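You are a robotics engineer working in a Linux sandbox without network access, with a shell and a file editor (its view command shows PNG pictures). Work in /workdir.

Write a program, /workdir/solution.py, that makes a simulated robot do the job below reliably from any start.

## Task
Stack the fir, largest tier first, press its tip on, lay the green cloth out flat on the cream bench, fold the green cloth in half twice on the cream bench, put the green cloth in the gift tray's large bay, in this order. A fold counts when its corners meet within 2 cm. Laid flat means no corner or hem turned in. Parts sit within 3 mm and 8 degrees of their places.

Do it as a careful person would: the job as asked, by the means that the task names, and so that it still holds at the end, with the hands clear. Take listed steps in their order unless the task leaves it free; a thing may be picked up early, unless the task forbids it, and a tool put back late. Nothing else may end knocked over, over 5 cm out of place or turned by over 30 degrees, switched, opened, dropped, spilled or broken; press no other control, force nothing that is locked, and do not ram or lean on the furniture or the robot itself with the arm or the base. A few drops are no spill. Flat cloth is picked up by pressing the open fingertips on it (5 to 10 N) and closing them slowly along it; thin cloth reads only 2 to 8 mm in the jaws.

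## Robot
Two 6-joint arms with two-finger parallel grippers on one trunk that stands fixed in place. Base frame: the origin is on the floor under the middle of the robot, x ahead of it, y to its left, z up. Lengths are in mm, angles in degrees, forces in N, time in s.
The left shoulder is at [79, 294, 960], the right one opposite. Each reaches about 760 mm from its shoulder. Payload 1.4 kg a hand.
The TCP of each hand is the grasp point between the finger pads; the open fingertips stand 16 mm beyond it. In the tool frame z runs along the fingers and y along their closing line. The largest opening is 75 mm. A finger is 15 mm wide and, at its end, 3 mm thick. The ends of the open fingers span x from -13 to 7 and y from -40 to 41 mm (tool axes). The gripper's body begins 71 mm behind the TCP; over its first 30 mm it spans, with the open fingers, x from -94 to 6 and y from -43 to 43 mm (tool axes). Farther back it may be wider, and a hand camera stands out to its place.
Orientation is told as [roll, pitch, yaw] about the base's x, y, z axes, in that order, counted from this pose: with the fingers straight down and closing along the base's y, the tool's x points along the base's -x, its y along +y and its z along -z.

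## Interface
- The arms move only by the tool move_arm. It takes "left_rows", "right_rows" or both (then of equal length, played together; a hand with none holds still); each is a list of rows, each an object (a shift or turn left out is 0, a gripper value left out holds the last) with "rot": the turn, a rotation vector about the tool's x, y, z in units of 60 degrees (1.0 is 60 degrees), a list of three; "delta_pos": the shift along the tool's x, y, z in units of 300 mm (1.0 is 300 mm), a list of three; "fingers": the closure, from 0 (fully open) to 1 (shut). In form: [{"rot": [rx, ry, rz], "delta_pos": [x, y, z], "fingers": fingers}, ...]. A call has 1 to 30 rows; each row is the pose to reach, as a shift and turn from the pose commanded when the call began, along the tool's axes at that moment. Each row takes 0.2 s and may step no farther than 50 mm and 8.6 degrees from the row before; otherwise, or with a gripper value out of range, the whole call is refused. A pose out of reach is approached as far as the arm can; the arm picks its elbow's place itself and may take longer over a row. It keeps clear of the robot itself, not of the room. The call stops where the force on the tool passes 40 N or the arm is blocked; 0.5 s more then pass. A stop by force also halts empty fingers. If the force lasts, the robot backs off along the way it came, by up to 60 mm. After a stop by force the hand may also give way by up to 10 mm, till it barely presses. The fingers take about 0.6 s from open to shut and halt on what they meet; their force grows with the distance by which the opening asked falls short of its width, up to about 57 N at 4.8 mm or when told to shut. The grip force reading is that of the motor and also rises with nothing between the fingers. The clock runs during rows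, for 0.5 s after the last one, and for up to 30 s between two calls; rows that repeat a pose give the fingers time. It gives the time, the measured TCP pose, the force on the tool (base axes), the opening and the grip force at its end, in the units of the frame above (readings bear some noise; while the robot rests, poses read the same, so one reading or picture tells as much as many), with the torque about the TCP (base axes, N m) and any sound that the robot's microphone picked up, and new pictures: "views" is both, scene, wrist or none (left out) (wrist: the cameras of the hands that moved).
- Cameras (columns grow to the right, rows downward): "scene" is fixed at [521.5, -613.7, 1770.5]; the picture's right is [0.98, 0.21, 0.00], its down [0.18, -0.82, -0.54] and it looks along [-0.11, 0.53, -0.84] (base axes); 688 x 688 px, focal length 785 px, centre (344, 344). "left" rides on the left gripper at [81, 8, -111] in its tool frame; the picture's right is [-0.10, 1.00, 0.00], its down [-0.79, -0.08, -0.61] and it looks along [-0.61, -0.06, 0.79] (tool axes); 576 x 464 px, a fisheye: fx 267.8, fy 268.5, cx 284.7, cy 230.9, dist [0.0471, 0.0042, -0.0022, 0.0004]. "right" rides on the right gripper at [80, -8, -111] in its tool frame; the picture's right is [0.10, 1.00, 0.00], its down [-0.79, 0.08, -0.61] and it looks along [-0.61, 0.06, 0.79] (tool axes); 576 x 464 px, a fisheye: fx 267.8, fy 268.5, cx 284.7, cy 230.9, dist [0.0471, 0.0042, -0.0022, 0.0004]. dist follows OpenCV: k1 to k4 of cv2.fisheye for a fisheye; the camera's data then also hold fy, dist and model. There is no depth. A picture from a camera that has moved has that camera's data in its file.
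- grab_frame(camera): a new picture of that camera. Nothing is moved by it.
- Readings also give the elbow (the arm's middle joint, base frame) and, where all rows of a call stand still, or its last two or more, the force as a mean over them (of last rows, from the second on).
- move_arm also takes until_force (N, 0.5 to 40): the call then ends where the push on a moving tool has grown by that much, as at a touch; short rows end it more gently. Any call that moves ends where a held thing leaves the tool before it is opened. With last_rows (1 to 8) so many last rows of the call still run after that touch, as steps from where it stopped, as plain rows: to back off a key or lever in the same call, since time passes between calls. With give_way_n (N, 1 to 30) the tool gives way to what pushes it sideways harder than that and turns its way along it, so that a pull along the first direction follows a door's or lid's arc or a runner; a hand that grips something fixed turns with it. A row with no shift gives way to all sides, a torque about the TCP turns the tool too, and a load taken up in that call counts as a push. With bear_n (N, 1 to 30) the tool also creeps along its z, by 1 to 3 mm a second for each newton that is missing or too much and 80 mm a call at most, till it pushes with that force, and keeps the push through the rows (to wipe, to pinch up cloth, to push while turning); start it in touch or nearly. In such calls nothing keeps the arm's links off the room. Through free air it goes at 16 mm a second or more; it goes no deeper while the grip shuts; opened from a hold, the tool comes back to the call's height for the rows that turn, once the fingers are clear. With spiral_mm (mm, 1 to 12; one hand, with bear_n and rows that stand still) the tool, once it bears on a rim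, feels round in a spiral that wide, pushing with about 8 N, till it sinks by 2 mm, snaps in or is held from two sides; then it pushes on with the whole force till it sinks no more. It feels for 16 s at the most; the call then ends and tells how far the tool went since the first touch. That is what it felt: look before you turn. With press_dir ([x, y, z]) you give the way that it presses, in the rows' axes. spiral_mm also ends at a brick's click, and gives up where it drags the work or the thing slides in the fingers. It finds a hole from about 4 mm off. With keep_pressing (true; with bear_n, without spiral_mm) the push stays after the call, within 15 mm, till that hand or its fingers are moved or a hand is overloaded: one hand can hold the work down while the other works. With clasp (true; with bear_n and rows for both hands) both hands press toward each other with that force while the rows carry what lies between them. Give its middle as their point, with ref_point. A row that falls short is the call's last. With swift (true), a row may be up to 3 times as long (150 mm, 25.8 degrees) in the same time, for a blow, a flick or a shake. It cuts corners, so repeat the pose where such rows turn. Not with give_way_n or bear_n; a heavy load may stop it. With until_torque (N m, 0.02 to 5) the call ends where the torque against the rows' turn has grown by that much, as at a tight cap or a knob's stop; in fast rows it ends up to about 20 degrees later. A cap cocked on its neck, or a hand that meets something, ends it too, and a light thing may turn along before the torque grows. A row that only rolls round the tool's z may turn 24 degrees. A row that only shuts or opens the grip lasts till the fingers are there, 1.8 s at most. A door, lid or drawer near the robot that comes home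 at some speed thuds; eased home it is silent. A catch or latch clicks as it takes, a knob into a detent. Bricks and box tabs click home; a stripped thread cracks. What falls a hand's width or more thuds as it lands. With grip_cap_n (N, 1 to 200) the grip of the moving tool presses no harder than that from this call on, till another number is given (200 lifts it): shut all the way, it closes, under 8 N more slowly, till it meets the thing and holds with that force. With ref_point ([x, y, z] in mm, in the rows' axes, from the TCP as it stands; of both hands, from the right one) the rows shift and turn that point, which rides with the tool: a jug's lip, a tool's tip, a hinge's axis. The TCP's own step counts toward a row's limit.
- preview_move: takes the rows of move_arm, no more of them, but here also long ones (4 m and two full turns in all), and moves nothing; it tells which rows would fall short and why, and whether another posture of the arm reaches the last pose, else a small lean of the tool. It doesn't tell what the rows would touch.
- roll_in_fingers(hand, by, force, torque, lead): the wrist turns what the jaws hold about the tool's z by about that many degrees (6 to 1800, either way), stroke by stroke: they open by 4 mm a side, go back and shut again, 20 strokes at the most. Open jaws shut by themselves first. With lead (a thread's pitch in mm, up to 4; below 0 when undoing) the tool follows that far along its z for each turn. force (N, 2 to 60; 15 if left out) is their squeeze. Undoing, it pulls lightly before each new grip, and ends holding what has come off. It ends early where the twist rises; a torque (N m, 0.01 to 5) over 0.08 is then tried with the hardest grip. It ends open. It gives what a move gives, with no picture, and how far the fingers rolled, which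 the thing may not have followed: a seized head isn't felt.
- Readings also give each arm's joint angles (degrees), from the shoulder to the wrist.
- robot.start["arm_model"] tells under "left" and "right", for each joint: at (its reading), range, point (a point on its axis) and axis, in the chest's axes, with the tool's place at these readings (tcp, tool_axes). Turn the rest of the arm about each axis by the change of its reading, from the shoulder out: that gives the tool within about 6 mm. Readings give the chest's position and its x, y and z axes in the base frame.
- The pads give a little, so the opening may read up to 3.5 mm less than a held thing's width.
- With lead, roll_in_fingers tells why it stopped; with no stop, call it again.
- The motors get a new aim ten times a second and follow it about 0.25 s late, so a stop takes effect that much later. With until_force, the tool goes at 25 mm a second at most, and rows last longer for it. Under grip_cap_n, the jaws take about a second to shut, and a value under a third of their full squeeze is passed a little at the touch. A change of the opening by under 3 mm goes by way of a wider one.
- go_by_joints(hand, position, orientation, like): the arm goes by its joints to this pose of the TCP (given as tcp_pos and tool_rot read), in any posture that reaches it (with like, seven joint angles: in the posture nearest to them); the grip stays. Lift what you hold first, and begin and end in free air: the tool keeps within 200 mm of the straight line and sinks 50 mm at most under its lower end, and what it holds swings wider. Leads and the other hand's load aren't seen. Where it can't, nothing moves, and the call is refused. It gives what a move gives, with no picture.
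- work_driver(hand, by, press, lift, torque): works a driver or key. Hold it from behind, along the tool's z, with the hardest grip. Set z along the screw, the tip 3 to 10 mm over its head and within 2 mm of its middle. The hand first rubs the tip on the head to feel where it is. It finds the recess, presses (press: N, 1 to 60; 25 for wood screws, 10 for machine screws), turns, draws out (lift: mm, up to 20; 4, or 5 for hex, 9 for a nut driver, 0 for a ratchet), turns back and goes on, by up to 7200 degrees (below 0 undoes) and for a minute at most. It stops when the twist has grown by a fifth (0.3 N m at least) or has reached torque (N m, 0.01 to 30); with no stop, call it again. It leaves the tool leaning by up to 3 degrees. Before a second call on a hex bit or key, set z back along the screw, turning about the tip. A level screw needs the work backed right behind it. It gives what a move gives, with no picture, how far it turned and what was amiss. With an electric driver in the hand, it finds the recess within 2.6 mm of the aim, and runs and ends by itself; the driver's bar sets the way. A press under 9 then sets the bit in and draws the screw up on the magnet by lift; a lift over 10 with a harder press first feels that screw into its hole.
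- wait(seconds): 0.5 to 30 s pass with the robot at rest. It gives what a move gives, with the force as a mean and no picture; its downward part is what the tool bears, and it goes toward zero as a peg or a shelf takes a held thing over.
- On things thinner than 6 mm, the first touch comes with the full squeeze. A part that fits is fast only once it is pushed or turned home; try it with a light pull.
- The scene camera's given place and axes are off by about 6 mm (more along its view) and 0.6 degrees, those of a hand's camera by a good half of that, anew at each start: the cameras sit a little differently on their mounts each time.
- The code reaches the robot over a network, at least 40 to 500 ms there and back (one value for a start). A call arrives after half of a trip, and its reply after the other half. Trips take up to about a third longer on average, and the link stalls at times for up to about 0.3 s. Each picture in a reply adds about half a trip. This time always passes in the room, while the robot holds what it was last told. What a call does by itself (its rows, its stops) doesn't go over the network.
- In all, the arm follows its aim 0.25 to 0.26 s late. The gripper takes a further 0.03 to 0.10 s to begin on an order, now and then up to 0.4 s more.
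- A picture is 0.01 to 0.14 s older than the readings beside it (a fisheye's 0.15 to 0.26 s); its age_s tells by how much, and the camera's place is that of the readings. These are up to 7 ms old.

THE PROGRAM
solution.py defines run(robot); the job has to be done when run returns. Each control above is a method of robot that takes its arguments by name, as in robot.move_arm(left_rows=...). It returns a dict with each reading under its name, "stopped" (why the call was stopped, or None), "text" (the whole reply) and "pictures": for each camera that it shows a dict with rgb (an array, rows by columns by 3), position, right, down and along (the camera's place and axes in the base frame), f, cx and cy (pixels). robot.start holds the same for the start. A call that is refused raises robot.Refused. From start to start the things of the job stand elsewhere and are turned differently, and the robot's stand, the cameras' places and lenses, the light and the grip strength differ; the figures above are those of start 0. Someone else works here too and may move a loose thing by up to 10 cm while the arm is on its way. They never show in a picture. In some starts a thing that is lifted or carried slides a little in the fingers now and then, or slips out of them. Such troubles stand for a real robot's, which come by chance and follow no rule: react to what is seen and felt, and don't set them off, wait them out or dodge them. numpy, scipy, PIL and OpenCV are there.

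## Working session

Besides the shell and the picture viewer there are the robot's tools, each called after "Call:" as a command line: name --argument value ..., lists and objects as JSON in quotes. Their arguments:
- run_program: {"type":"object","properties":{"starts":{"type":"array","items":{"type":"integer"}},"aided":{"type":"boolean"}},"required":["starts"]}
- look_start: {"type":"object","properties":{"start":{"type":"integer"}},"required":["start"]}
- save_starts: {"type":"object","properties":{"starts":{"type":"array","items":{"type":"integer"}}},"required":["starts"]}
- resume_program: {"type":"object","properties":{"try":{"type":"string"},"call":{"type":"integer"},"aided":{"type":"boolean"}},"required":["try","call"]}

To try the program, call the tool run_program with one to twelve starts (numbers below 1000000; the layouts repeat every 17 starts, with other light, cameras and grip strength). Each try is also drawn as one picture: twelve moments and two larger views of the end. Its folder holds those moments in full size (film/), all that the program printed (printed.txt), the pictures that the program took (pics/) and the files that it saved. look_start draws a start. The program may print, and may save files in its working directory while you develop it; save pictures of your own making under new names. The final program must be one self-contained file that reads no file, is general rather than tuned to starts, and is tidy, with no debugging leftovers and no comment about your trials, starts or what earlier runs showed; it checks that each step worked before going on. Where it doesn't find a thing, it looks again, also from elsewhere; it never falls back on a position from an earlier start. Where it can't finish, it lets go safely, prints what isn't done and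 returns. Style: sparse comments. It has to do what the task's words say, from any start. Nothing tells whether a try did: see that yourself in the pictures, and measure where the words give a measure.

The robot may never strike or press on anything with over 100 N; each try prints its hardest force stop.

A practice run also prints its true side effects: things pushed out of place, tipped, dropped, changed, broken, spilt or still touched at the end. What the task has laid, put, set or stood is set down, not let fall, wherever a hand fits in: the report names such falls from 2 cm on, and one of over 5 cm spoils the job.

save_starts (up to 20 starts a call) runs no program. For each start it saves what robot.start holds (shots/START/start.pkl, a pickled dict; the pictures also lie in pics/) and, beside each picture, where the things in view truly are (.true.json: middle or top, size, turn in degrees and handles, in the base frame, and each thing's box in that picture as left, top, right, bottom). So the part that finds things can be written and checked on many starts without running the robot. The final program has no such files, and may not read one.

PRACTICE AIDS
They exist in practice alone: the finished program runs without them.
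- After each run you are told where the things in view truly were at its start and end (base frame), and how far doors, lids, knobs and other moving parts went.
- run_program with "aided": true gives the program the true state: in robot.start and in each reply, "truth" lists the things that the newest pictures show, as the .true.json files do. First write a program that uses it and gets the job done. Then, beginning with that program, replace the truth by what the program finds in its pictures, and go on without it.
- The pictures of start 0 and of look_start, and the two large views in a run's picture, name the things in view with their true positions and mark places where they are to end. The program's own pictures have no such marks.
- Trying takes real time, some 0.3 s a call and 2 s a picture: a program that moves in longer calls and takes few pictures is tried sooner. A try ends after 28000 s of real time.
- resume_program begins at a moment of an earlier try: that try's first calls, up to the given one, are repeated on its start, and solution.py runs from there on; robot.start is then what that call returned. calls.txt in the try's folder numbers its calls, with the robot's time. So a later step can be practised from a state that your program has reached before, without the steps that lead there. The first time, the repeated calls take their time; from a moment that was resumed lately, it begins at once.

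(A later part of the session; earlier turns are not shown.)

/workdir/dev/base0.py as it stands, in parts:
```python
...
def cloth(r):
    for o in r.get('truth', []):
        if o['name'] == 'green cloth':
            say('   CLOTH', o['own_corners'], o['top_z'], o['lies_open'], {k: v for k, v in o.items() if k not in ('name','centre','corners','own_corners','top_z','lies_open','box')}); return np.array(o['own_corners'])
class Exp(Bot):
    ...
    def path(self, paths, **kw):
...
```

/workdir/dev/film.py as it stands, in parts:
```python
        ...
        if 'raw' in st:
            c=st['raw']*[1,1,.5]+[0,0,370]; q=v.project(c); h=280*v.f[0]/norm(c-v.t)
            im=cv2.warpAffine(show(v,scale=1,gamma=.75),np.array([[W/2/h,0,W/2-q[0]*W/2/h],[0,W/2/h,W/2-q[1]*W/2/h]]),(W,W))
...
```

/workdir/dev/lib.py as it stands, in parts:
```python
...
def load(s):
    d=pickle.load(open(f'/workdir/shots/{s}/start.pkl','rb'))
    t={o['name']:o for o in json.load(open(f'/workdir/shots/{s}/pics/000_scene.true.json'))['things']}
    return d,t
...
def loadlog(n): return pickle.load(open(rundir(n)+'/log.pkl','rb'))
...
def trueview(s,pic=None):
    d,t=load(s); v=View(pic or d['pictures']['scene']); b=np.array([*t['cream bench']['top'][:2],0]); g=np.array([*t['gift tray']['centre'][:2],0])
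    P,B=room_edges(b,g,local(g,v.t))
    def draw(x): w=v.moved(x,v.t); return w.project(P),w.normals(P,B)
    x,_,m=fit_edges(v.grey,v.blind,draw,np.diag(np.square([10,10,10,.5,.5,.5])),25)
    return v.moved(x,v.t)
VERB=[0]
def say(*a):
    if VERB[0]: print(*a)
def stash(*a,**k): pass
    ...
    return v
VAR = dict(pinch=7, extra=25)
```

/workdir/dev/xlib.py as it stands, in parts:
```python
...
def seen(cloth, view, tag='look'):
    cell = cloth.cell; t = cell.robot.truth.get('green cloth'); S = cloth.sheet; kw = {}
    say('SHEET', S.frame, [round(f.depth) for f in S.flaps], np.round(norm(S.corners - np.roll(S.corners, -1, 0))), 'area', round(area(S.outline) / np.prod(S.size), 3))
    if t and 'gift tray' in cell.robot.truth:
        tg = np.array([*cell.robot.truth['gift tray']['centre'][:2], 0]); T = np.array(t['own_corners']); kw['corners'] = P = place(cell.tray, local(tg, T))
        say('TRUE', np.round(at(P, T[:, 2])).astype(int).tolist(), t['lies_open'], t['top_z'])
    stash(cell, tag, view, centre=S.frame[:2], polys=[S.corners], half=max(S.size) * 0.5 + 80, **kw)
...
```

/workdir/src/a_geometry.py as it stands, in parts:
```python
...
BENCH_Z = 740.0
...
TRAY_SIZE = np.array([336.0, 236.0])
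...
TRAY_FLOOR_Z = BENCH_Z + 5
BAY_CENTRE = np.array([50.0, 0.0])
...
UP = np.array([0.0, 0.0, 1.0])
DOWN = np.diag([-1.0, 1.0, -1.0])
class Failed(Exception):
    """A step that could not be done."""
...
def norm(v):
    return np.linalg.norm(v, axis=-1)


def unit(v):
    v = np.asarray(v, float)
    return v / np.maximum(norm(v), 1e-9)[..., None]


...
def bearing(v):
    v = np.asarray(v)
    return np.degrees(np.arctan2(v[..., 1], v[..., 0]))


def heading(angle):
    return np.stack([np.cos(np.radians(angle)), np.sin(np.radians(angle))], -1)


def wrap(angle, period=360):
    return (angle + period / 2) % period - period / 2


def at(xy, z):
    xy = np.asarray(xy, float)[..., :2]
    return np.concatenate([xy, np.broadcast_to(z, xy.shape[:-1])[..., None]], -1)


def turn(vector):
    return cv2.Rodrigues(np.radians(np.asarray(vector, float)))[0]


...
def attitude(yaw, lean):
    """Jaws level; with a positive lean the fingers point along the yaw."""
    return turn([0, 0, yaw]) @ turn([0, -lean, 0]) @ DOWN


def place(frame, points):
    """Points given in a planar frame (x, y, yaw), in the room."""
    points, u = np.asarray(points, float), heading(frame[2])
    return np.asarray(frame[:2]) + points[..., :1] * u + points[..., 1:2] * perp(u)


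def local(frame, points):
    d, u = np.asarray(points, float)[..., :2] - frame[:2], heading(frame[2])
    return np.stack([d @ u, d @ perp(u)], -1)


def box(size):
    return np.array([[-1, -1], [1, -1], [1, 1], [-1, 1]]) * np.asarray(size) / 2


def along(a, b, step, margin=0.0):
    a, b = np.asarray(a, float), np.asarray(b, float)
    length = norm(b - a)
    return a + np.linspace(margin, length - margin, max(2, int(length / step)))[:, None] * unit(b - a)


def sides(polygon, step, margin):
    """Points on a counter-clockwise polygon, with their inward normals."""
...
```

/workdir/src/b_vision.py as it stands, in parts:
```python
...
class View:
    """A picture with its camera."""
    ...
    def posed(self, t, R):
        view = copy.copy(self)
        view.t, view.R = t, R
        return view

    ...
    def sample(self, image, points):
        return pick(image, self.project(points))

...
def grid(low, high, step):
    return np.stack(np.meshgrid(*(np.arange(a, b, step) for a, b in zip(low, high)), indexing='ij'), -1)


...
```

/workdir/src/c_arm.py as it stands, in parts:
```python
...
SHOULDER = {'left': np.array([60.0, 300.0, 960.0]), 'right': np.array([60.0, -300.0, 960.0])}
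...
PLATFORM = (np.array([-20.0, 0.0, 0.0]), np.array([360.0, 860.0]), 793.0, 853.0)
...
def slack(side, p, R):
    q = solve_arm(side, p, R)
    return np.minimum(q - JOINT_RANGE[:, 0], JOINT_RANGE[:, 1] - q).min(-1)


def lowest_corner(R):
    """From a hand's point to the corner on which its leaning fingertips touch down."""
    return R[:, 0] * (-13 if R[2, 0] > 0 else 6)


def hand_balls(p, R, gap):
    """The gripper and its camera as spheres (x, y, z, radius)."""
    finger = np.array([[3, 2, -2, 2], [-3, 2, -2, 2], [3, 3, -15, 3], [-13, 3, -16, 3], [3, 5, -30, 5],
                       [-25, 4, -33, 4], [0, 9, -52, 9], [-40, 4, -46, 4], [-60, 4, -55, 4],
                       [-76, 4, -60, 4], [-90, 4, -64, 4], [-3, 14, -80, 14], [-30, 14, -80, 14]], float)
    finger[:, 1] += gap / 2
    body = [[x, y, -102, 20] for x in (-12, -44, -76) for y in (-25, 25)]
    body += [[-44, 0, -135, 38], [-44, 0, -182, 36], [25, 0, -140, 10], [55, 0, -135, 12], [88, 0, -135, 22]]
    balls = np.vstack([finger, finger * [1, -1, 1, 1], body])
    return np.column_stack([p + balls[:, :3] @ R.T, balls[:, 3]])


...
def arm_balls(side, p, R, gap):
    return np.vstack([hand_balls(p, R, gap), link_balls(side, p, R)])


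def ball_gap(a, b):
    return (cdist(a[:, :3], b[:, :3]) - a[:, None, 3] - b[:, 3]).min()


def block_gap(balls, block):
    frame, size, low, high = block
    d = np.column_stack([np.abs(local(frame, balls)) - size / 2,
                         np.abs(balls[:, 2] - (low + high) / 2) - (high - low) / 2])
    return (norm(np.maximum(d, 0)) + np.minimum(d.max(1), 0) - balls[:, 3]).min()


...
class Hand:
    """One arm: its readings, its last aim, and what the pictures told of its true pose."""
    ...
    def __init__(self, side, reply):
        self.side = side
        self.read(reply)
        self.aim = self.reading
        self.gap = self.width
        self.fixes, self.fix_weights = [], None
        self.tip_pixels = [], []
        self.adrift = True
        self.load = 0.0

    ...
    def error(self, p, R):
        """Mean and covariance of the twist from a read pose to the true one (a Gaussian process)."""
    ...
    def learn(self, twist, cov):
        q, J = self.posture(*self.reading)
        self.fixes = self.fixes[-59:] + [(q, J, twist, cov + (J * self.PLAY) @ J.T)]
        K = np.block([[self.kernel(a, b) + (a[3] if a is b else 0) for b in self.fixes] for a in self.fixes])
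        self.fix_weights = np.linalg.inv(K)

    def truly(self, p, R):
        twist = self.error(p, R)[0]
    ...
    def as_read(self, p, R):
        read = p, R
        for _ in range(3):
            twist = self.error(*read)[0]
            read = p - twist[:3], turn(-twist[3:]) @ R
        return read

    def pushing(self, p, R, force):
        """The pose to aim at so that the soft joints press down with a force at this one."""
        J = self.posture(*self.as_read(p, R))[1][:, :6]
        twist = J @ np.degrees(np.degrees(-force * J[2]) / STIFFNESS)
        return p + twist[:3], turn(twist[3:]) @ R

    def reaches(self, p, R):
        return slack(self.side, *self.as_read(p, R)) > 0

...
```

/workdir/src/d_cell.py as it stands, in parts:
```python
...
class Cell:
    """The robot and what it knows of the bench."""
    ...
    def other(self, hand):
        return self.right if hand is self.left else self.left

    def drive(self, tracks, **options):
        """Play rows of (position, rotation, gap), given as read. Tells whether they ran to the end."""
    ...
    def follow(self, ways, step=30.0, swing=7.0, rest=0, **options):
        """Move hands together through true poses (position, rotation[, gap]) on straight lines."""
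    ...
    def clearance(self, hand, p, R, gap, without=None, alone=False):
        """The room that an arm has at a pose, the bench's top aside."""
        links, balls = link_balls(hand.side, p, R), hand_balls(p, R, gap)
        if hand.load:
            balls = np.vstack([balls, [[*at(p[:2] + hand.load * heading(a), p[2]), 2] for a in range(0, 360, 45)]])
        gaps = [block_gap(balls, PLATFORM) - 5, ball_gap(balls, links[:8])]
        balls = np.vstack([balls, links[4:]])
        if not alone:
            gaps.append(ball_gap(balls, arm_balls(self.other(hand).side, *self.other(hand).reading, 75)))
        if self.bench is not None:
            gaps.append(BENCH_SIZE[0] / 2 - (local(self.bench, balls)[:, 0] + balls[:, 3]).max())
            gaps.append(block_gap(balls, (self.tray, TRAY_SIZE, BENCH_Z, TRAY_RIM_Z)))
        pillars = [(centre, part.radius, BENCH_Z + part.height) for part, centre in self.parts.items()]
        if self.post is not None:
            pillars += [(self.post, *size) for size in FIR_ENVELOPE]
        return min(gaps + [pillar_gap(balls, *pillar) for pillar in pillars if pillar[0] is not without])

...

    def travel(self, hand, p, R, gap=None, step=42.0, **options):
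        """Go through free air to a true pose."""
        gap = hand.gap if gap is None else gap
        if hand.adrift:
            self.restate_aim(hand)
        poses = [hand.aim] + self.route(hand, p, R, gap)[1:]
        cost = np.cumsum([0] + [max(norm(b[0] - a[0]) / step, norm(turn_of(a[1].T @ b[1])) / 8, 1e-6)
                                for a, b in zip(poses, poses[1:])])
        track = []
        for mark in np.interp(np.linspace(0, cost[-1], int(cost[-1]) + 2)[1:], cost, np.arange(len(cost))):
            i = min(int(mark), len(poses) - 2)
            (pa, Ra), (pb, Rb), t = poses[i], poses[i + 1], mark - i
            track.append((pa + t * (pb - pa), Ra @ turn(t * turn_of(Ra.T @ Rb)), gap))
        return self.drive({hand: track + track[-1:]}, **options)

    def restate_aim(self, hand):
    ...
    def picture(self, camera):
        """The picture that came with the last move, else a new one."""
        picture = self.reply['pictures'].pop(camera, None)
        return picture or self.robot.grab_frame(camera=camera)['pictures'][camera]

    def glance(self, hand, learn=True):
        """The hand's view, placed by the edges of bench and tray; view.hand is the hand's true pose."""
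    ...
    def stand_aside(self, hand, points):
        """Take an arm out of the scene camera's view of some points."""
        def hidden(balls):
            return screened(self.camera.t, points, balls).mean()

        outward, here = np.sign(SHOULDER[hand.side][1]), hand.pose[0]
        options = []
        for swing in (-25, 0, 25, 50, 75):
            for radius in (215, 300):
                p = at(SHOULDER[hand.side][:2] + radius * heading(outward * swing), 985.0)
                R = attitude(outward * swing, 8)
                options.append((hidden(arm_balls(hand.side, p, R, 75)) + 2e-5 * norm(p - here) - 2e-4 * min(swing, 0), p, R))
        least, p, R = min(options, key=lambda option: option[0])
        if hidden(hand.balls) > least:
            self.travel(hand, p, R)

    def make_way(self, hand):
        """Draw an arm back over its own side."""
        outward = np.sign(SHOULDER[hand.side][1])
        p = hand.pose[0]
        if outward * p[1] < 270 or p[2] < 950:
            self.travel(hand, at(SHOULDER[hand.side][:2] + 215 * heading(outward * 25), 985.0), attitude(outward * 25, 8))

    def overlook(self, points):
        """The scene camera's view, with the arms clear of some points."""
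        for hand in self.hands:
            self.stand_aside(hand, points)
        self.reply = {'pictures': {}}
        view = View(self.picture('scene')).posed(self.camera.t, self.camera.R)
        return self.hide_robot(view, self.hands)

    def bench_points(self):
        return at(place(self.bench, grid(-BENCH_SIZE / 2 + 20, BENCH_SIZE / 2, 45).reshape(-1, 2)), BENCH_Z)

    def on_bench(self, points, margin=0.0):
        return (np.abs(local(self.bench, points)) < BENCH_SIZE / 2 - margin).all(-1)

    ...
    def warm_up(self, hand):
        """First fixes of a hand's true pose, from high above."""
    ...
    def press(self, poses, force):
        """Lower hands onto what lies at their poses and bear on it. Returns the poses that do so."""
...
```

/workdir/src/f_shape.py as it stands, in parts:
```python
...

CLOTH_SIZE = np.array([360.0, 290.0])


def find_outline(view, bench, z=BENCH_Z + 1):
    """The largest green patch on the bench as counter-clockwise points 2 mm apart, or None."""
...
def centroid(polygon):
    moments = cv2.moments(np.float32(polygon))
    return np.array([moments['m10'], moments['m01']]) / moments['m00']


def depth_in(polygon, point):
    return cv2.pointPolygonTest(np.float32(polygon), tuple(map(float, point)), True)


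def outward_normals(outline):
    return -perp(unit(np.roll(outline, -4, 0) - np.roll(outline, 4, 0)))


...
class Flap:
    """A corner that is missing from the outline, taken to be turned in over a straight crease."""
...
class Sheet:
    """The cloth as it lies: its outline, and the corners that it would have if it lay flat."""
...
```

View /workdir/dev/a.jpg

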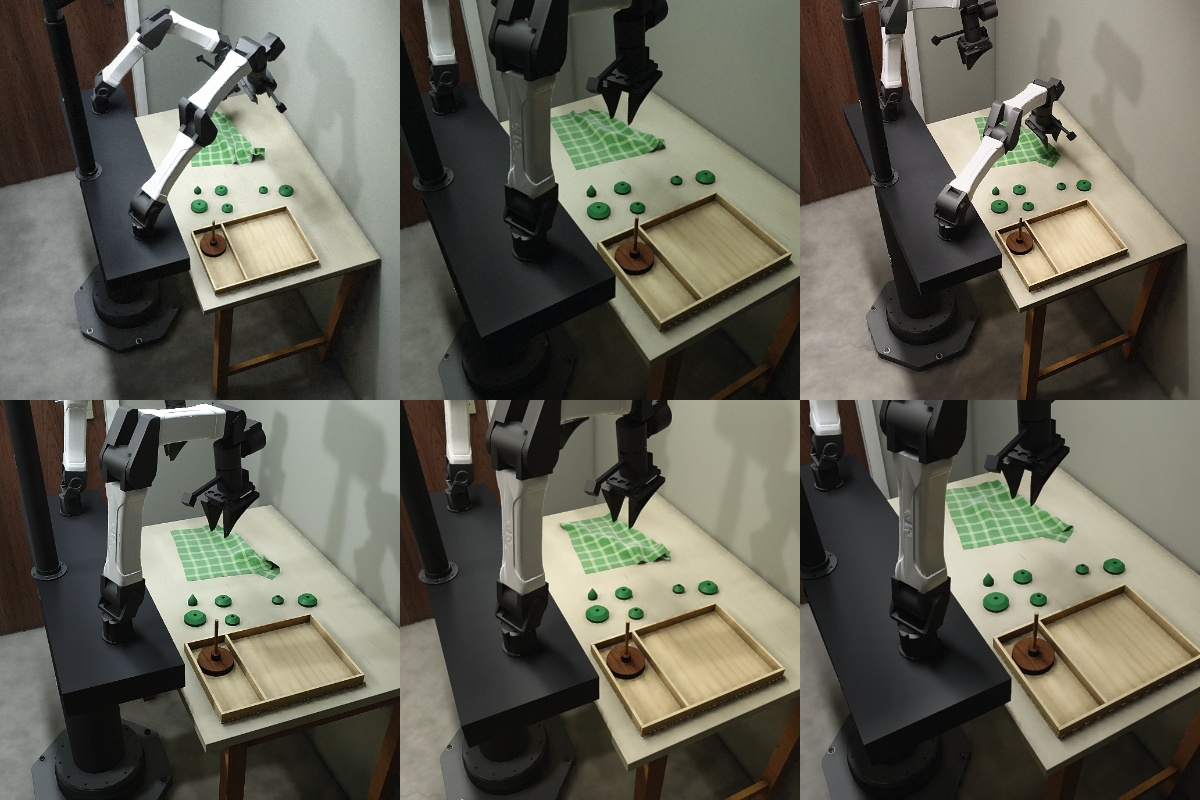

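```bash
cd /workdir/runs && for n in 56 107; do grep -n -A14 "carry spare" 015_start$n/say.txt | head -15 | cut -c1-170; done; python3 - <<'E'
import sys; sys.path.insert(0,'/workdir/dev')
from lib import *
for n,ks in ((56,range(24,31)),(107,range(24,31))):
    log=loadlog(f'15:{n}')
    for k in range(len(log)):
        r=log[k][2]
        if r.get('stopped') and k<36: print(n,k,log[k][0],r['left_joint angles'],r['right_joint angles'])
E
```

```text
34:   carry spare 3.6 top [270.4 66.6 997. ] end [529.6 121.7 742. ]
35-  . 18 r t 52.5 n 25 [561.3 2.3 759.6] e [5.3 3.6 8.7] F [-3.5 -1.5 7.5] w 2.2 
36-  . 18 l t 52.5 n 25 [504.8 243.8 749.6] e [1.3 -0.9 0.6] F [-3.8 0.3 0.5] w 2.2 
37-  . 19 l t 53.7 n 2 [503.7 243.9 747.7] e [0.2 -0.8 -1.3] F [1.3 -0.6 0.2] w 40.3 
38-  . 19 r t 53.7 n 2 [557.4 -0.8 751. ] e [1.6 0.5 0. ] F [-4.7 -2.4 1.3] w 40.3 
39-  . 20 r t 54.8 n 3 [559.8 0.3 791.7] e [2.2 1.4 1.9] F [-2.6 -1.4 -0.1] w 40.3 
40-  . 20 l t 54.8 n 3 [505. 242.3 788.9] e [1.3 -1.5 -1.2] F [4.2 -0.7 0. ] w 40.3 
41-  . 21 l t 56.1 n 11 [488.9 256.8 826.8] e [0. 0. 0.] F [-4.9 1.2 -0.1] w 40.3 stopped in row 4 (right hand): the force on the tool passed its limit at 40 N (the readi
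42-  . 22 r t 58.9 n 37 [531.4 -65.3 1056.8] e [0. 0. 0.] F [2. 0.9 -0.6] w 40.3 {'right hand out of reach, approached as far as the arm can': 'row 9 (row 9: joint 4 at i
43-SHEET [378.7 101.9 7.6] [232, 144, 5, -2] [364. 282. 362. 287.] area 0.344
44-TRUE [[384, 308, 741], [319, 22, 741], [602, 17, 750], [410, 173, 741]] 0.56 774.0
45-VARIANT (45, 14, 70, 0.5, 7, 'air')
46-lift2 25.0
47-   RESTATE
48-  . 24 r t 60.1 n 0 [534. -64. 1044.6] e [7.2 3.5 3.6] F [1.2 0.8 0.1] w 40.3 {'stops so far': '1, the hardest at 40 N'}
35:   carry spare 10.0 top [270.4 66.6 996.5] end [529.6 121.7 741.5]
36-  . 19 r t 48.9 n 25 [555.3 -1.2 751. ] e [-0.4 0. 1. ] F [-5.9 -3. 1.2] w 2.2 
37-  . 19 l t 48.9 n 25 [502.7 242.6 750.5] e [-0.8 -2.1 1.5] F [-3.5 0.2 0.3] w 1.9 
38-  . 20 l t 50.8 n 2 [502.1 243.4 749.4] e [-1.4 -1.3 0.4] F [1.6 -0.4 0. ] w 40.0 
39-  . 20 r t 50.8 n 2 [554.5 -3.1 748.5] e [-1.2 -1.9 -1.6] F [2.7 2. -0.3] w 40.0 
40-  . 21 r t 52.4 n 3 [554.5 -4. 787.9] e [0. -0.8 -2.1] F [0.5 0.3 0.1] w 40.0 
41-  . 21 l t 52.4 n 3 [501.8 243.1 789.5] e [-0.3 -0.3 -0.5] F [1. -0.1 -0.1] w 40.0 
42-  . 22 l t 55.5 n 11 [360.6 299.6 983.3] e [0.6 -0.4 -1.7] F [2. 0.6 0.4] w 40.0 
43-SHEET [644.8 24.7 131.5] [232, 187, 125, -7] [369. 286. 359. 292.] area 0.221
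44-TRUE [[387, 309, 741], [315, 22, 741], [527, -72, 741], [395, 180, 741]] 0.58 766.0
45-VARIANT (90, -8, 70, 1, 7, 'air')
46-lift2 25.0
47-  . 24 r t 60.9 n 18 [256. -391. 983.8] e [1.2 -0.1 -1.2] F [2.3 -0.5 1.4] w 40.0 
48-  . 25 l t 63.3 n 7 [396.3 276.8 782.4] e [-1. 0.1 1.4] F [1.9 -0.3 0.4] w 70.1 
49-   glance left 50 / 52 twist [-3.5 -6. 1.5 0.4 -1.6 0. ] x [1. 1.3 1. -0. -0.2 0.1] sd [4.5 2.9 2.8] [2.9 0.8 1.9]
56 21 move_arm [10.0, 44.5, 0.0, 74.9, 60.5, 89.3, -56.6] [29.3, 77.0, 0.0, 22.5, 68.8, 69.3, -66.8]
```

```bash
cd /workdir/dev && python3 - <<'E'
from lib import *
import os
for d in sorted(glob.glob('/workdir/runs/0[01][895]_*')):
    if not os.path.exists(d+'/log.pkl'): continue
    log=pickle.load(open(d+'/log.pkl','rb')); out=[]
    for k,(nm,kw,r) in enumerate(log):
        if 'left_tcp_pos' not in r: continue
        for s in ('left','right'):
            h=Hand(s,r); B=hand_balls(*h.reading,h.width); g=[block_gap(b[None],PLATFORM) for b in B]
            note=[str(v)[:70] for kk,v in r.items() if kk.startswith(s+' hand out')]
            if min(g)<30: out.append((round(min(g)),int(np.argmin(g)),k,np.int32(B[np.argmin(g)]).tolist(),note))
    if out: print(d[-12:],sorted(out)[:2],[o for o in out if o[-1]][:1])
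E
```

```text
Traceback (most recent call last):
  File "<stdin>", line 6, in <module>
ValueError: too many values to unpack (expected 3)
```

```bash
cd /workdir/dev && python3 - <<'E'
from lib import *
import os
for d in sorted(glob.glob('/workdir/runs/00[89]_*')+glob.glob('/workdir/runs/015_*')):
    if not os.path.exists(d+'/log.pkl'): continue
    log=pickle.load(open(d+'/log.pkl','rb')); out=[]
    for k,(nm,kw,r) in enumerate(log):
        if 'left_tcp_pos' not in r: continue
        for s in ('left','right'):
            h=Hand(s,r); B=hand_balls(*h.reading,h.width); g=[block_gap(b[None],PLATFORM) for b in B]
            note=[str(v)[:90] for kk,v in r.items() if kk.startswith(s+' hand out')]
            if min(g)<30: out.append((round(min(g)),int(np.argmin(g)),k,np.int32(B[np.argmin(g)]).tolist(),note))
    if out: print(d[-12:],sorted(out)[:1],[o for o in out if o[-1]][:1])
E
```

```text
/008_start16 [(7, 0, 141, [165, -189, 860, 2], ["row 2 (row 2: the arm would meet the robot's body; short by 6.0 mm and 0.0 degrees)"])] [(10, 1, 97, [159, -185, 864, 2], ["row 2 (row 2: the arm would meet the robot's body; short by 24.0 mm and 0.0 degrees)"])]
s/009_start1 [(5, 11, 69, [179, -18, 818, 14], [])] [(6, 11, 67, [178, -15, 859, 14], ["row 12 (row 12: the arm would meet the robot's body; short by 5.0 mm and 1.0 degrees)"])]
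/009_start10 [(26, 0, 61, [187, 60, 789, 2], [])] []
/009_start33 [(19, 0, 108, [180, -156, 796, 2], [])] []
s/009_start4 [(19, 1, 158, [177, -174, 863, 2], ['row 1 (row 1: joint 4 at its end (1 is at the shoulder); short by 17.0 mm and 8.0 degrees)'])] [(30, 1, 151, [187, -198, 869, 2], ['row 1 (row 1: joint 4 at its end (1 is at the shoulder); short by 4.0 mm and 1.0 degrees)'])]
s/009_start8 [(3, 11, 98, [175, 17, 858, 14], [])] [(13, 11, 99, [186, 16, 858, 14], ["row 1 (row 1: the arm would meet the robot's body; short by 11.0 mm and 0.0 degrees)"])]
015_start107 [(26, 32, 54, [217, 52, 880, 38], [])] []
015_start141 [(29, 32, 59, [219, 45, 881, 38], [])] []
015_start175 [(29, 31, 45, [209, 147, 820, 20], [])] []
s/015_start5 [(26, 32, 59, [217, 45, 881, 38], [])] []
/015_start56 [(15, 10, 38, [178, 54, 816, 4], ["row 8 (row 8: the arm would meet the robot's body; short by 5.0 mm and 0.0 degrees)"])] [(15, 10, 38, [178, 54, 816, 4], ["row 8 (row 8: the arm would meet the robot's body; short by 5.0 mm and 0.0 degrees)"])]
/015_start73 [(30, 36, 41, [205, 61, 877, 22], [])] []
```

```bash
cd /workdir && cp -r src dev/src_v1 && python3 - <<'E'
import re
def sub(f,a,b):
    s=open(f).read(); assert s.count(a)==1,(f,a,s.count(a)); open(f,'w').write(s.replace(a,b))
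sub('src/c_arm.py','[88, 0, -135, 22]','[93, 0, -142, 24]')
sub('src/c_arm.py',"""        self.fixes, self.fix_weights = [], None
""","""        self.fixes, self.fix_weights, self.bias = [], None, np.zeros(6)
""")
sub('src/c_arm.py',"""        self.fix_weights = np.linalg.inv(K)
""","""        self.fix_weights = np.linalg.inv(K)
        self.bias = self.error(*self.reading)[0]
""")
sub('src/d_cell.py',"""        gaps = [block_gap(balls, PLATFORM) - 5, ball_gap(balls, links[:8])]
""","""        # The robot guards its own body by the pose that it reads.
        read = np.column_stack([p - hand.bias[:3] + (balls[:, :3] - p) @ turn(hand.bias[3:]), balls[:, 3]])
        gaps = [block_gap(balls, PLATFORM) - 5, block_gap(read, PLATFORM) - 12, ball_gap(balls, links[:8])]
""")
sub('src/d_cell.py',"""    def travel(self, hand, p, R, gap=None, step=42.0, **options):""","""    def travel(self, hand, p, R, gap=None, step=42.0, again=True, **options):""")
sub('src/d_cell.py',"""        return self.drive({hand: track + track[-1:]}, **options)
""","""        return (self.drive({hand: track + track[-1:]}, **options)
                or again and not hand.load and self.travel(hand, p, R, gap, step / 2, False, **options))
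""")
sub('src/d_cell.py',"""            for radius in (215, 300):
                p = at(SHOULDER[hand.side][:2] + radius * heading(outward * swing), 985.0)
                R = attitude(outward * swing, 8)
                options.append((hidden(arm_balls(hand.side, p, R, 75)) + 2e-5 * norm(p - here) - 2e-4 * min(swing, 0), p, R))
""","""            for radius, z, lean in ((215, 985.0, 8), (300, 985.0, 8), (330, 1150.0, 40)):
                p = at(SHOULDER[hand.side][:2] + radius * heading(outward * swing), z)
                R = attitude(outward * swing, lean)
                options.append((hidden(arm_balls(hand.side, p, R, 75)) + 1e-6 * norm(p - here) - 1e-5 * min(swing, 0), p, R))
""")
E
cat > src/g_strokes.py <<'E'
# ------------------------------------------------------ hands on the cloth

def touch_pose(xy, height, R):
    """The pose whose fingertips are at a height over a point of the bench."""
    corner = lowest_corner(R) * (abs(R[2, 0]) > 0.05)
    return at(xy, BENCH_Z + height) - corner * [0.6, 0.6, 1], R


def pinch_stances(twists):
    return [(attitude(yaw + twist, lean), 0.1 * abs(lean) + 0.15 * abs(twist))
            for yaw in (90, 270) for twist in twists for lean in range(-30, 41, 5)]


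# A stance is a rotation, counted from a station's bearing, and its cost.
SHUT_STANCES = [(attitude(yaw, lean) @ turn([0, 0, spin]), 0.1 * lean) for yaw in range(0, 360, 20)
                for lean in (10, 20, 30, 40) for spin in (0, 90, 180, 270)]
PINCH_STANCES = pinch_stances([0])
LOOSE_STANCES = pinch_stances([-30, -15, 0, 15, 30])
TILTS = at(grid([-84, -84], [85, 85], 4).reshape(-1, 2), 0.0)


class Stroke:
    """One hand's part in a move: stations (x, y, height, bearing) and the stances that would do at them."""

    def __init__(self, stations, gap, stances):
        self.stations, self.gap, self.stances = np.array(stations, float), gap, stances
        self.hand = self.stance = None

    def moved(self, old, new):
        stroke = copy.copy(self)
        stroke.stations = np.column_stack([place(new, local(old, self.stations)), self.stations[:, 2:] + [0, new[2] - old[2]]])
        return stroke

    def then(self, other):
        return Stroke(np.vstack([self.stations, other.stations]), self.gap, self.stances)

    def pose(self, k, rise=0.0):
        x, y, height, angle = self.stations[k]
        return touch_pose([x, y], height + rise, turn([0, 0, angle]) @ self.stance)

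    def merits(self, hand):
        turns, costs = map(np.array, zip(*self.stances))
        spare = np.full(len(turns), 15.0)
        for x, y, height, angle in np.vstack([self.stations, self.stations + [0, 0, 45, 0]]):
            spare = np.minimum(spare, slack(hand.side, at([x, y], BENCH_Z + height), turn([0, 0, angle]) @ turns))
            if spare.max() < 4:
                break
        return np.where(spare >= 4, 0.5 * spare - costs, -np.inf)

    def choices(self, cell, hand):
        """The best ways for a hand to do it, as (merit, stroke, the arm's spheres at each station)."""
        merits, found = self.merits(hand), []
        for i in np.argsort(-merits)[:min(70, np.isfinite(merits).sum())]:
            stroke = copy.copy(self)
            stroke.hand, stroke.stance = hand, self.stances[i][0]
            poses = [stroke.pose(k) for k in range(len(self.stations))]
            room = min(cell.clearance(hand, *pose, self.gap, alone=True) for pose in poses)
            if room > 10:
                found.append((merits[i] + 0.2 * min(room, 25), stroke, [arm_balls(hand.side, *pose, self.gap) for pose in poses]))
        return found

    def in_reach(self):
        return all(self.hand.reaches(*self.pose(k, rise)) for k in range(len(self.stations)) for rise in (0, 40))


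def cast_strokes(cell, strokes, count=1):
    """The best few ways to give one or two strokes to the hands, as (merit, strokes with hand and stance)."""
    options, best = [], []
    for hands in (cell.hands, cell.hands[::-1]):
        if all(np.isfinite(stroke.merits(hand)).any() for stroke, hand in zip(strokes, hands)):
            options += itertools.product(*(stroke.choices(cell, hand) for stroke, hand in zip(strokes, hands)))
    for option in sorted(options, key=lambda option: -sum(choice[0] for choice in option)):
        merits, cast, balls = zip(*option)
        if len(best) == count and sum(merits) <= best[-1][0]:
            break
        room = min(ball_gap(*pair) for pair in zip(*balls)) if len(cast) > 1 else 30
        if room > 14 and all(stroke.in_reach() for stroke in cast):
            best = sorted(best + [(sum(merits) - 0.3 * max(30 - room, 0), cast)], key=lambda entry: -entry[0])[:count]
    return best


def tilted_way(hand, poses, end_slack=3):
    """The poses, each tilted as far as the arm needs to reach it."""
    turns = Rotation.from_rotvec(TILTS, degrees=True).as_matrix()
    spare = np.array([slack(hand.side, p, turns @ R) for p, R in (hand.as_read(*pose) for pose in poses)])
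    upright = spare[:, norm(TILTS).argmin()]
    steps = 2 * np.arange(len(poses))
    wanted = np.minimum(np.minimum(max(upright[0], 0) + steps, max(upright[-1], end_slack) + steps[::-1]), 11)
    tilts = np.zeros((len(poses), 3))
    for _ in range(3):
        tilts[1:-1] = gaussian_filter1d(tilts, 0.8, axis=0, mode='nearest')[1:-1]
        tilts = TILTS[(np.minimum(spare, wanted[:, None]) - 0.1 * cdist(tilts, TILTS)).argmax(1)]
    return [(p, turn(tilt) @ R) for (p, R), tilt in zip(poses, tilts)]


def ways_margin(cell, ways):
    """The least room or joint slack on ways that the hands go together."""
    margins = []
    for poses in zip(*ways.values()):
        for hand, pose in zip(ways, poses):
            margins += [slack(hand.side, *hand.as_read(*pose)), cell.clearance(hand, *pose, 20, alone=True) - 8]
        if len(ways) > 1:
            margins.append(ball_gap(*(arm_balls(hand.side, *pose, 20) for hand, pose in zip(ways, poses))) - 12)
    say('   margins', np.reshape(margins, (-1, 3 * len(ways) - 1)).min(0), np.reshape(margins, (-1, 3 * len(ways) - 1)).argmin(0))  #dev
    return min(margins)


class Lift:
    """The hands pinch the cloth, hoist it till it hangs free, and lay it down trailing behind them.

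    Its frames lie midway between the pinches and point along the trailing cloth. At the end the
    fingers lean back by tilt, open to release and draw out from the cloth by draw.
    """

    def __init__(self, grips, trail, goals, hang, tilt=0.0, release=40.0, draw=0.0, floor=0.0, over=15.0, level=True):
        self.grips, self.goals, self.hang = grips, goals, hang
        self.frame = np.array([*np.mean([grip.stations[0, :2] for grip in grips], 0), trail])
        self.tilt, self.release, self.draw, self.floor, self.over, self.level = tilt, release, draw, floor, over, level
        self.cast = self.goal = self.legs = None

    def plan(self, cell):
        """Choose a goal, hands and stances. Tells whether there are any that do."""
        for goal in self.goals:
            strokes = [grip.then(grip.moved(self.frame, goal)) if self.level else grip for grip in self.grips]
            for _, cast in cast_strokes(cell, strokes, 4):
                ways, ends = self.ways(cast, goal)
                if ways_margin(cell, ways) > 0:
                    self.cast, self.goal = cast, goal
                    self.legs = [{hand: way[a:b] for hand, way in ways.items()} for a, b in zip(ends, ends[1:])]
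                    say('plan', self.frame, goal, [(s.hand.side, Rotation.from_matrix(s.pose(0)[1] @ DOWN).as_euler('xyz', degrees=True), Rotation.from_matrix(ways[s.hand][ends[2] - 1][1] @ DOWN).as_euler('xyz', degrees=True)) for s in cast])  #dev
                    return True
        return False

    def ways(self, cast, goal):
        """The hands' poses, and where the hoisting, the laying and the leaving begin and end among them."""
        start, end, back = at(self.frame, 0.0), at(goal, self.floor), at(heading(goal[2]), 0.0)
        high = (self.hang + self.over) * UP
        top = end + (self.hang + 25) * back + high
        knots = [start, at(start + 0.35 * (top - start), 0.0) + high, top, end + (self.hang - 30) * back + (self.hang - 25) * UP,
                 end + 8 * UP, end - self.draw * back + 24 * UP, end - self.draw * back + 50 * UP]
        legs = [[start]] + [np.linspace(a, b, int(norm(b - a) / 30) + 2)[1:] for a, b in zip(knots, knots[1:])]
        ends = np.cumsum([len(leg) for leg in legs])[[0, 2, 4, 6]]
        swing, ways = wrap(goal[2] - self.frame[2]), {}
        for stroke in cast:
            (p, R), poses = stroke.pose(0), []
            for k, middle in enumerate(np.vstack(legs), 1):
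                about = turn(np.interp(k, [3, ends[1]], [0, swing]) * UP)
                tilt = turn(np.interp(k, ends[1:3], [0, self.tilt]) * np.cross(back, UP))
                poses.append((middle + about @ (p - start), tilt @ about @ R))
            ways[stroke.hand] = tilted_way(stroke.hand, poses, 3 if self.level else 11)
        return ways, ends


E
cat > src/h_cloth.py <<'E'
# --------------------------------------------------------------- the cloth

class Cloth:
    """Flattens the cloth, folds it twice and lays it into the tray."""

    def __init__(self, cell):
        self.cell = cell
        self.size = CLOTH_SIZE
        self.sheet = None

    def look(self, expected=None):
        cell = self.cell
        for _ in range(3):
            points = cell.bench_points() if expected is None else at(
                place(expected, grid(-self.size / 2 - 60, self.size / 2 + 75, 30).reshape(-1, 2)), BENCH_Z)
            view = cell.overlook(points)
            outline = find_outline(view, cell.bench)
            if outline is None:
                expected = None
                continue
            self.sheet = Sheet(outline, self.size, expected)
            seen(self, view)  #dev
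            if not view.sample(view.blind, at(outline + 5 * outward_normals(outline), BENCH_Z)).any():
                break
            expected = self.sheet.frame
        if outline is None:
            raise Failed('the cloth was not found')
        return self.sheet

    def has_room(self, frame, size, margin):
        """Whether a flat sheet would lie on the bench, clear of the tray."""
        hems = place(frame, sides(box(size), 40, 0)[0])
        return (self.cell.on_bench(hems, margin).all()
                and (np.abs(local(self.cell.tray, hems)) - TRAY_SIZE / 2).max(1).min() > margin + 18)

    def places(self, ideal, middle, size):
        """A few frames near an ideal one from which a sheet, its middle so far along, has room."""
        shifts = np.array([[x, y, yaw] for x in range(-40, 101, 10) for y in range(-120, 201, 20) for yaw in (-12, 0, 12)], float)
        found = []
        for frame in ideal + shifts[np.argsort(norm(shifts * [1, 0.5, 3]))]:
            if all(norm((frame - other) * [1, 0.6, 2.5]) > 28 for other in found) and self.has_room(ahead(frame, middle), size, 20):
                found.append(frame)
        return found[:10]

    def turn_out(self):
        """Lift the cloth by its long hems, askew and off the middle: one short hem comes to lie free."""
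        def lift_for(sheet):
            options = []
            for end, side, shift in itertools.product((0, 180), (1, -1), (0, 15, 30)):
                frame = sheet.frame + [0, 0, end]
                spots = place(frame, [[-70 - shift, 123 * side], [-3 - shift, -123 * side]])
                trail = frame[2] + 15 * side
                bare = [min(sheet.bare(spot + k * heading(trail)), 15) for spot in spots for k in (-32, 32)]
                options.append((sum(bare) - 0.1 * shift - 0.1 * abs(wrap(trail - 180)), spots, trail, side))
            _, spots, trail, side = max(options, key=lambda option: option[0])
            say('turn_out', [round(o[0]) for o in options])  #dev
            grips = [Stroke([[*spot, 1, trail]], 64, LOOSE_STANCES) for spot in spots]
            return Lift(grips, trail, self.places([520, VAR['y0'] + 40 * side, 180 + 17 * side], 105, [250, 290]), 240, level=False)

        lift = self.shift(lift_for, 8)
        self.look(np.array([*place(lift.goal, local(lift.frame, self.sheet.frame)), self.sheet.frame[2] + lift.goal[2] - lift.frame[2]]))

    def spread(self):
        """Lift the cloth by the corners of a short hem and draw it out over the bench."""
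        def lift_for(sheet):
            right, left = sheet.free_hem()[1]
            trail = bearing(left - right) - 90
            grips = [Stroke([[*corner + (VAR['out'] + 2 + VAR['gap2'] / 2) * heading(trail + angle), 1, trail + angle]], VAR['gap2'], PINCH_STANCES)
                     for corner, angle in ((right, 45), (left, -45))]
            return Lift(grips, trail, self.places([315, VAR['y0'], -5], 149, self.size), 305, release=VAR['gap2'] + 8)

        lift = self.shift(lift_for, 15, smooth=True)
        self.look(ahead(lift.goal, 149))

    def fold(self, ideal, inset, gap, **manner):
        """Lift the cloth by the line of the crease, so that the halves hang together, and lay it on its side."""
        length, width = self.size
        folded = np.array([length / 2, width])

        def lift_for(sheet):
            ends = sheet.corners.reshape(2, 2, 2).mean(1)
            trail = wrap(bearing(ends[1] - ends[0]) + 90, 180)
            grips = [Stroke([[*end + inset * unit(ends.mean(0) - end), 1, trail]], gap, PINCH_STANCES) for end in ends]
            return Lift(grips, trail, self.places(ideal, length / 4 - 10, folded), length / 2 - 15, **manner)

        lift = self.shift(lift_for)
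        self.size = folded[::-1]
        self.look(ahead(lift.goal, length / 4 - 10) + [0, 0, 90])
        return lift.goal[2]

    def pack(self, trail):
        """Lift the folded cloth by its last crease and lay it into the large bay."""
        cell = self.cell
        bay = np.array([*place(cell.tray, BAY_CENTRE), cell.tray[2]])

        def lift_for(sheet):
            frame = np.array([*sheet.frame[:2], trail + wrap(sheet.frame[2] - 90 - trail, 180)])
            middle = self.size[1] / 2 - VAR['in5']
            grip = Stroke([[*place(frame, [-middle, 0]), 3, frame[2]]], VAR['gap5'], PINCH_STANCES)
            goals = [ahead(bay + [0, 0, yaw], -middle) for yaw in (0, -90, 90)]
            return Lift([grip], frame[2], goals, middle + self.size[1] / 2 - 10, floor=TRAY_FLOOR_Z - BENCH_Z, over=50, release=VAR['rel5'])

        self.shift(lift_for, smooth=VAR['smooth5'])
        self.look(bay)

    def shift(self, lift_for, gain=np.inf, smooth=False):
        """Carry out the lift that suits the sheet as it lies. If that gains enough, the cloth is first slid to a better place."""
        for attempt in range(6):
            lift = lift_for(self.sheet)
            merit = max([merit for merit, _ in cast_strokes(self.cell, lift.grips)] + [-np.inf])
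            needed = merit + gain * (1 + 2 * attempt) if np.isfinite(merit) and lift.plan(self.cell) else -np.inf
            goal = self.better_place(lift.grips, needed) if needed < np.inf else None
            if goal is not None:
                self.slide(goal)
            elif lift.cast is None:
                break
            elif self.pinch(lift.cast):
                self.carry(lift, smooth)
                return lift
            self.look(self.sheet.frame if goal is None else goal)
        raise Failed('the hands cannot take hold of the cloth')

    def better_place(self, strokes, merit):
        """A frame for the sheet in which some strokes have more than this merit, the way there counted."""
        cell, frame = self.cell, self.sheet.frame
        places = []
        for shift in at(grid([-240, -240], [241, 241], 20).reshape(-1, 2), 0.0):
            outline = self.sheet.outline[::5] + shift[:2]
            if (norm(shift) > 25 and cell.on_bench(outline, 8).mean() > 0.93
                    and (np.abs(local(cell.tray, outline)) - TRAY_SIZE / 2).max(1).min() > 30):
                moved, cost = [stroke.moved(frame, frame + shift) for stroke in strokes], norm(shift) / 80
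                hope = max(sum(stroke.merits(hand).max() + 5 for stroke, hand in zip(moved, hands))
                           for hands in (cell.hands, cell.hands[::-1]))
                if all(cell.on_bench(stroke.stations, 45).all() for stroke in moved):
                    places.append((hope - cost, cost, frame + shift, moved))
        goal = None
        for rank, (hope, cost, there, moved) in enumerate(sorted(places, key=lambda entry: -entry[0])[:60]):
            if hope - 0.2 * rank <= merit:
                break
            for worth, _ in cast_strokes(cell, moved):
                if worth - cost > merit:
                    merit, goal = worth - cost, there
        say('   place', frame, goal, round(merit, 1))  #dev
        return goal

    def slide(self, goal):
        """Draw the whole cloth over the smooth bench under one finger."""
        cell, sheet = self.cell, self.sheet
        shift = (goal - sheet.frame)[:2]
        way = np.array([*centroid(sheet.outline), bearing(shift)])
        spots = place(sheet.frame, grid(-self.size / 2 + 5, self.size / 2, 20).reshape(-1, 2))
        spots = spots[[depth_in(sheet.outline, spot) > 10 for spot in spots]]
        merits = [min(sheet.bare(spot), 20) + 0.5 * front - abs(aside) for spot, (front, aside) in zip(spots, local(way, spots))]
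        for spot in spots[np.argsort(merits)[::-1]]:
            for _, (stroke,) in cast_strokes(cell, [Stroke([[*spot, 1, 0], [*spot + shift, 1, 0]], 0, SHUT_STANCES)]):
                say('slide', spot, shift, stroke.hand.side)  #dev
                if self.approach([stroke]):
                    p, R = cell.press({stroke.hand: stroke.pose(0)}, 5)[stroke.hand]
                    cell.follow({stroke.hand: [stroke.hand.pushing(q, R, 5) for q in along(p, p + at(shift, 0.0), 14)[1:]]}, rest=1)
                    self.leave([stroke.hand])
                return
        raise Failed('the cloth is out of reach')

    def approach(self, strokes):
        """Bring the hands over their first stations. Tells whether they see the cloth where it was."""
        cell = self.cell
        cell.make_way(cell.other(strokes[0].hand))
        for stroke in strokes:
            cell.warm_up(stroke.hand)
            if not cell.travel(stroke.hand, *stroke.pose(0, 40), stroke.gap, views='wrist'):
                return False
            view = cell.glance(stroke.hand)
            stash(cell, 'hover', view, outline=self.sheet.outline, gripper=np.packbits(view.gripper))  #dev
            if not self.sheet.shows_in(view):
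                return False
        return True

    def leave(self, hands):
        self.cell.follow({hand: tilted_way(hand, [(at(hand.pose[0], BENCH_Z + z), hand.pose[1]) for z in (5, 20, 35, 50)], 8)[1:]
                          for hand in hands}, step=16)

    def pinch(self, strokes):
        """Gather a ridge of cloth in each hand."""
        if not self.approach(strokes):
            return False
        empty = strokes
        for force in (7, 9, 11):
            self.work_jaws({stroke.hand: stroke.pose(0) for stroke in empty}, force + VAR.get('more', 0), 0)
            say('PINCH', [stroke.hand.width for stroke in strokes])  #dev
            empty = [stroke for stroke in empty if stroke.hand.width < HELD_WIDTH]
            if not empty:
                return True
            self.cell.follow({stroke.hand: [stroke.pose(0, 15), stroke.pose(0, 30), (*stroke.pose(0, 30), stroke.gap)] for stroke in empty}, rest=1)
        self.cell.drive({stroke.hand: [(*stroke.hand.aim, stroke.gap)] * 2 for stroke in strokes})
        self.leave([stroke.hand for stroke in strokes])
        return False

    def work_jaws(self, poses, force, gap, drifts=None):
        """Open or shut the jaws slowly while they bear on the cloth."""
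        ways = {hand: [(*hand.pushing(p + t * (drifts[hand] if drifts else 0), R, force), hand.gap + t * (gap - hand.gap))
                       for t in np.linspace(0, 1, 9)[1:]] for hand, (p, R) in self.cell.press(poses, force).items()}
        for _ in range(4):
            if self.cell.follow(ways, rest=1):
                return
            done = min(np.argmin([abs(knot[2] - hand.width) for knot in way]) for hand, way in ways.items())
            ways = {hand: way[done:] for hand, way in ways.items()}

    def proceed(self, ways, **options):
        """Follow some ways, going on after a stop."""
        for _ in range(4):
            if self.cell.follow(ways, **options):
                return
            done = np.argmin(sum(norm(np.array([knot[0] for knot in way]) - hand.pose[0]) for hand, way in ways.items()))
            ways = {hand: way[min(done + 1, len(way) - 1):] for hand, way in ways.items()}

    def carry(self, lift, smooth):
        cell, (up, down, away) = self.cell, lift.legs
        self.proceed(up, step=24, rest=VAR.get('rest', 2))
        snap(self, 'hang')  #dev
        self.proceed(down, step=16, rest=1)
        snap(self, 'laid')  #dev
        ends = {hand: way[-1] for hand, way in down.items()}
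        if smooth:
            # The inner finger stays put while the outer one strokes the gathered cloth out again.
            drifts = {stroke.hand: -lift.release / 2 * at(heading(stroke.stations[-1, 3]), 0.0) for stroke in lift.cast}
            self.work_jaws({hand: (p - 8 * UP, R) for hand, (p, R) in ends.items()}, 4, lift.release, drifts)
            self.leave(list(ends))
        else:
            self.proceed({hand: [(p + (2 + lift.release / 2 * abs(R[2, 1])) * UP, R, lift.release)] for hand, (p, R) in ends.items()}, rest=2)
            self.proceed(away, step=10)


E
python3 - <<'E'
def sub(f,a,b):
    s=open(f).read(); assert s.count(a)==1,(f,a,s.count(a)); open(f,'w').write(s.replace(a,b))
sub('src/a_geometry.py',"""def box(size):""","""def ahead(frame, distance):
    return np.array([*place(frame, [distance, 0]), frame[2]])


def box(size):""")
sub('src/f_shape.py',"""CLOTH_SIZE = np.array([360.0, 290.0])
""","""CLOTH_SIZE = np.array([360.0, 290.0])
HELD_WIDTH = 0.6
""")
s=open('src/f_shape.py').read().rstrip('\n')+'''

    def free_hem(self):
        """The short hem whose corners lie out best: how much it lacks, and its corners from right to left, looking in."""
        lack = [Flap(self, k).depth for k in range(4)]
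        hems = [(max(lack[a], lack[b]), self.corners[[a, b]]) for a, b in ((0, 3), (2, 1))]
        return min(hems, key=lambda hem: max(hem[0], 20) + 0.05 * hem[1][:, 0].mean())

    def shows_in(self, view):
        """Whether a hand's view has the outline where it was."""
        normals = outward_normals(self.outline)
        inside, outside = (at(self.outline + k * normals, BENCH_Z + 2) for k in (-9, 9))
        blind = view.blind | view.gripper
        shown = ~view.sample(blind, inside) & ~view.sample(blind, outside) & (norm(self.outline - view.t[:2]) < 240)
        right = (view.sample(view.green, inside) > 0.04) & (view.sample(view.green, outside) < 0.06)
        say('   shows', shown.sum(), round(right[shown].mean(), 2))  #dev
        return (right & shown).sum() >= 0.3 * shown.sum()


'''
open('src/f_shape.py','w').write(s)
sub('dev/lib.py',"VAR = dict(pinch=7, extra=25)","")
sub('dev/xlib.py',"VAR = dict(pinch=7, extra=25)","""VAR = dict(y0=40, out=14, gap2=56, in5=30, gap5=50, rel5=40, smooth5=False)
def snap(C, tag):
    cell = C.cell; cell.reply = {'pictures': {}}; view = View(cell.picture('scene')).posed(cell.camera.t, cell.camera.R)
    t = cell.robot.truth.get('green cloth'); say('SNAP', tag, t and np.int32(t['own_corners']).tolist())
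    stash(cell, tag, view, raw=np.mean([h.pose[0] for h in cell.hands if h.gap < 1] or [cell.right.pose[0]], 0), half=max(C.size) * .5 + 90)""")
sub('dev/film.py',"h=280*v.f[0]","h=st.get('half',280)*v.f[0]")
E
cat > dev/t4.py <<'E'
from lib import *
VERB[0]=1
exec(open('xlib.py').read())
class Rb: pass
def mk(s):
    d,t=load(s); r=Rb(); r.start=d; cell=Cell(r); cell.camera=trueview(s); cell.bench=np.array([*t['cream bench']['top'][:2],0]); cell.tray=np.array([*t['gift tray']['centre'][:2],0]); cell.post=cell.tray[:2]+[-115,50]
    C=Cloth(cell); C.sheet=Sheet(find_outline(cell.camera,cell.bench),CLOTH_SIZE); return C,cell
def ideal(frame,size): return Sheet(place(frame,sides(box(size),2,1)[0]),np.array(size,float),frame)
def dry(C):
    C.pinch=lambda c:True; C.moved=None
    def carry(l,s): C.moved='lay'
    def slide(g): C.moved=g; say('SLIDE',g-C.sheet.frame)
    def look(e):
        C.sheet=ideal(e,C.size) if isinstance(C.moved,str) else Sheet(C.sheet.outline+(e-C.sheet.frame)[:2],C.size,e)
    C.carry,C.slide,C.look=carry,slide,look
E
cat > dev/t5.py <<'E'
from t4 import *
from multiprocessing import Pool
VERB[0]=0
C,cell=mk(15)
def f(a):
    x,y,yaw=a; goal=np.array(a,float); c=ahead(goal,80)
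    # fold-1 lay with tilt
    g1=[Stroke([[*place([465,60,-5],[0,k]),1,-5]],50,PINCH_STANCES) for k in (-123,123)]
    L=Lift(g1,-5,[goal],165,tilt=35,release=16,draw=50); ok=L.plan(cell)
    tl=[int(np.degrees(np.arcsin(abs(w[-1][1][2,1])))) for w in L.legs[2].values()] if ok else None
    g2=[Stroke([[*place(c,[k,0]),1,yaw+90]],50,PINCH_STANCES) for k in (-70,70)]
    r=cast_strokes(cell,g2)
    return a,C.has_room(c,[180,290],20),tl,r and (round(r[0][0]),[int(np.degrees(np.arcsin(-s.stance[2,0]))) for s in r[0][1]])
if __name__=='__main__':
    t=time.time()
    for r in Pool(8).map(f,[(x,y,yaw) for yaw in (-55,-40,-25,25,40,55) for x in (360,400) for y in ((120,180) if yaw<0 else (20,70))]): print(*r)
    print(time.time()-t)
E
cd dev; nproc; python3 t5.py
```

```text
2
(360, 120, -55) False None (20, [29, -14])
(360, 180, -55) False None (18, [29, -14])
(400, 120, -55) False None (16, [39, 14])
(400, 180, -55) False None []
(360, 120, -40) False None (11, [39, 5])
(360, 180, -40) False None []
(400, 120, -40) False None []
(400, 180, -40) True None []
(360, 120, -25) True None (16, [-29, 20])
(360, 180, -25) True None []
(400, 120, -25) True None (14, [-29, 20])
(400, 180, -25) True None []
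(360, 20, 25) False None (15, [39, 0])
(360, 70, 25) True None (16, [39, 0])
(400, 20, 25) False None []
(400, 70, 25) True None []
(360, 20, 40) False None (20, [39, -10])
(360, 70, 40) False None (20, [39, -10])
(400, 20, 40) False None (16, [39, 0])
(400, 70, 40) True None (16, [39, 0])
(360, 20, 55) False None (20, [25, -25])
(360, 70, 55) False None (20, [25, -25])
(400, 20, 55) False None (20, [29, -14])
(400, 70, 55) False None (20, [35, -14])
13.368551015853882
```

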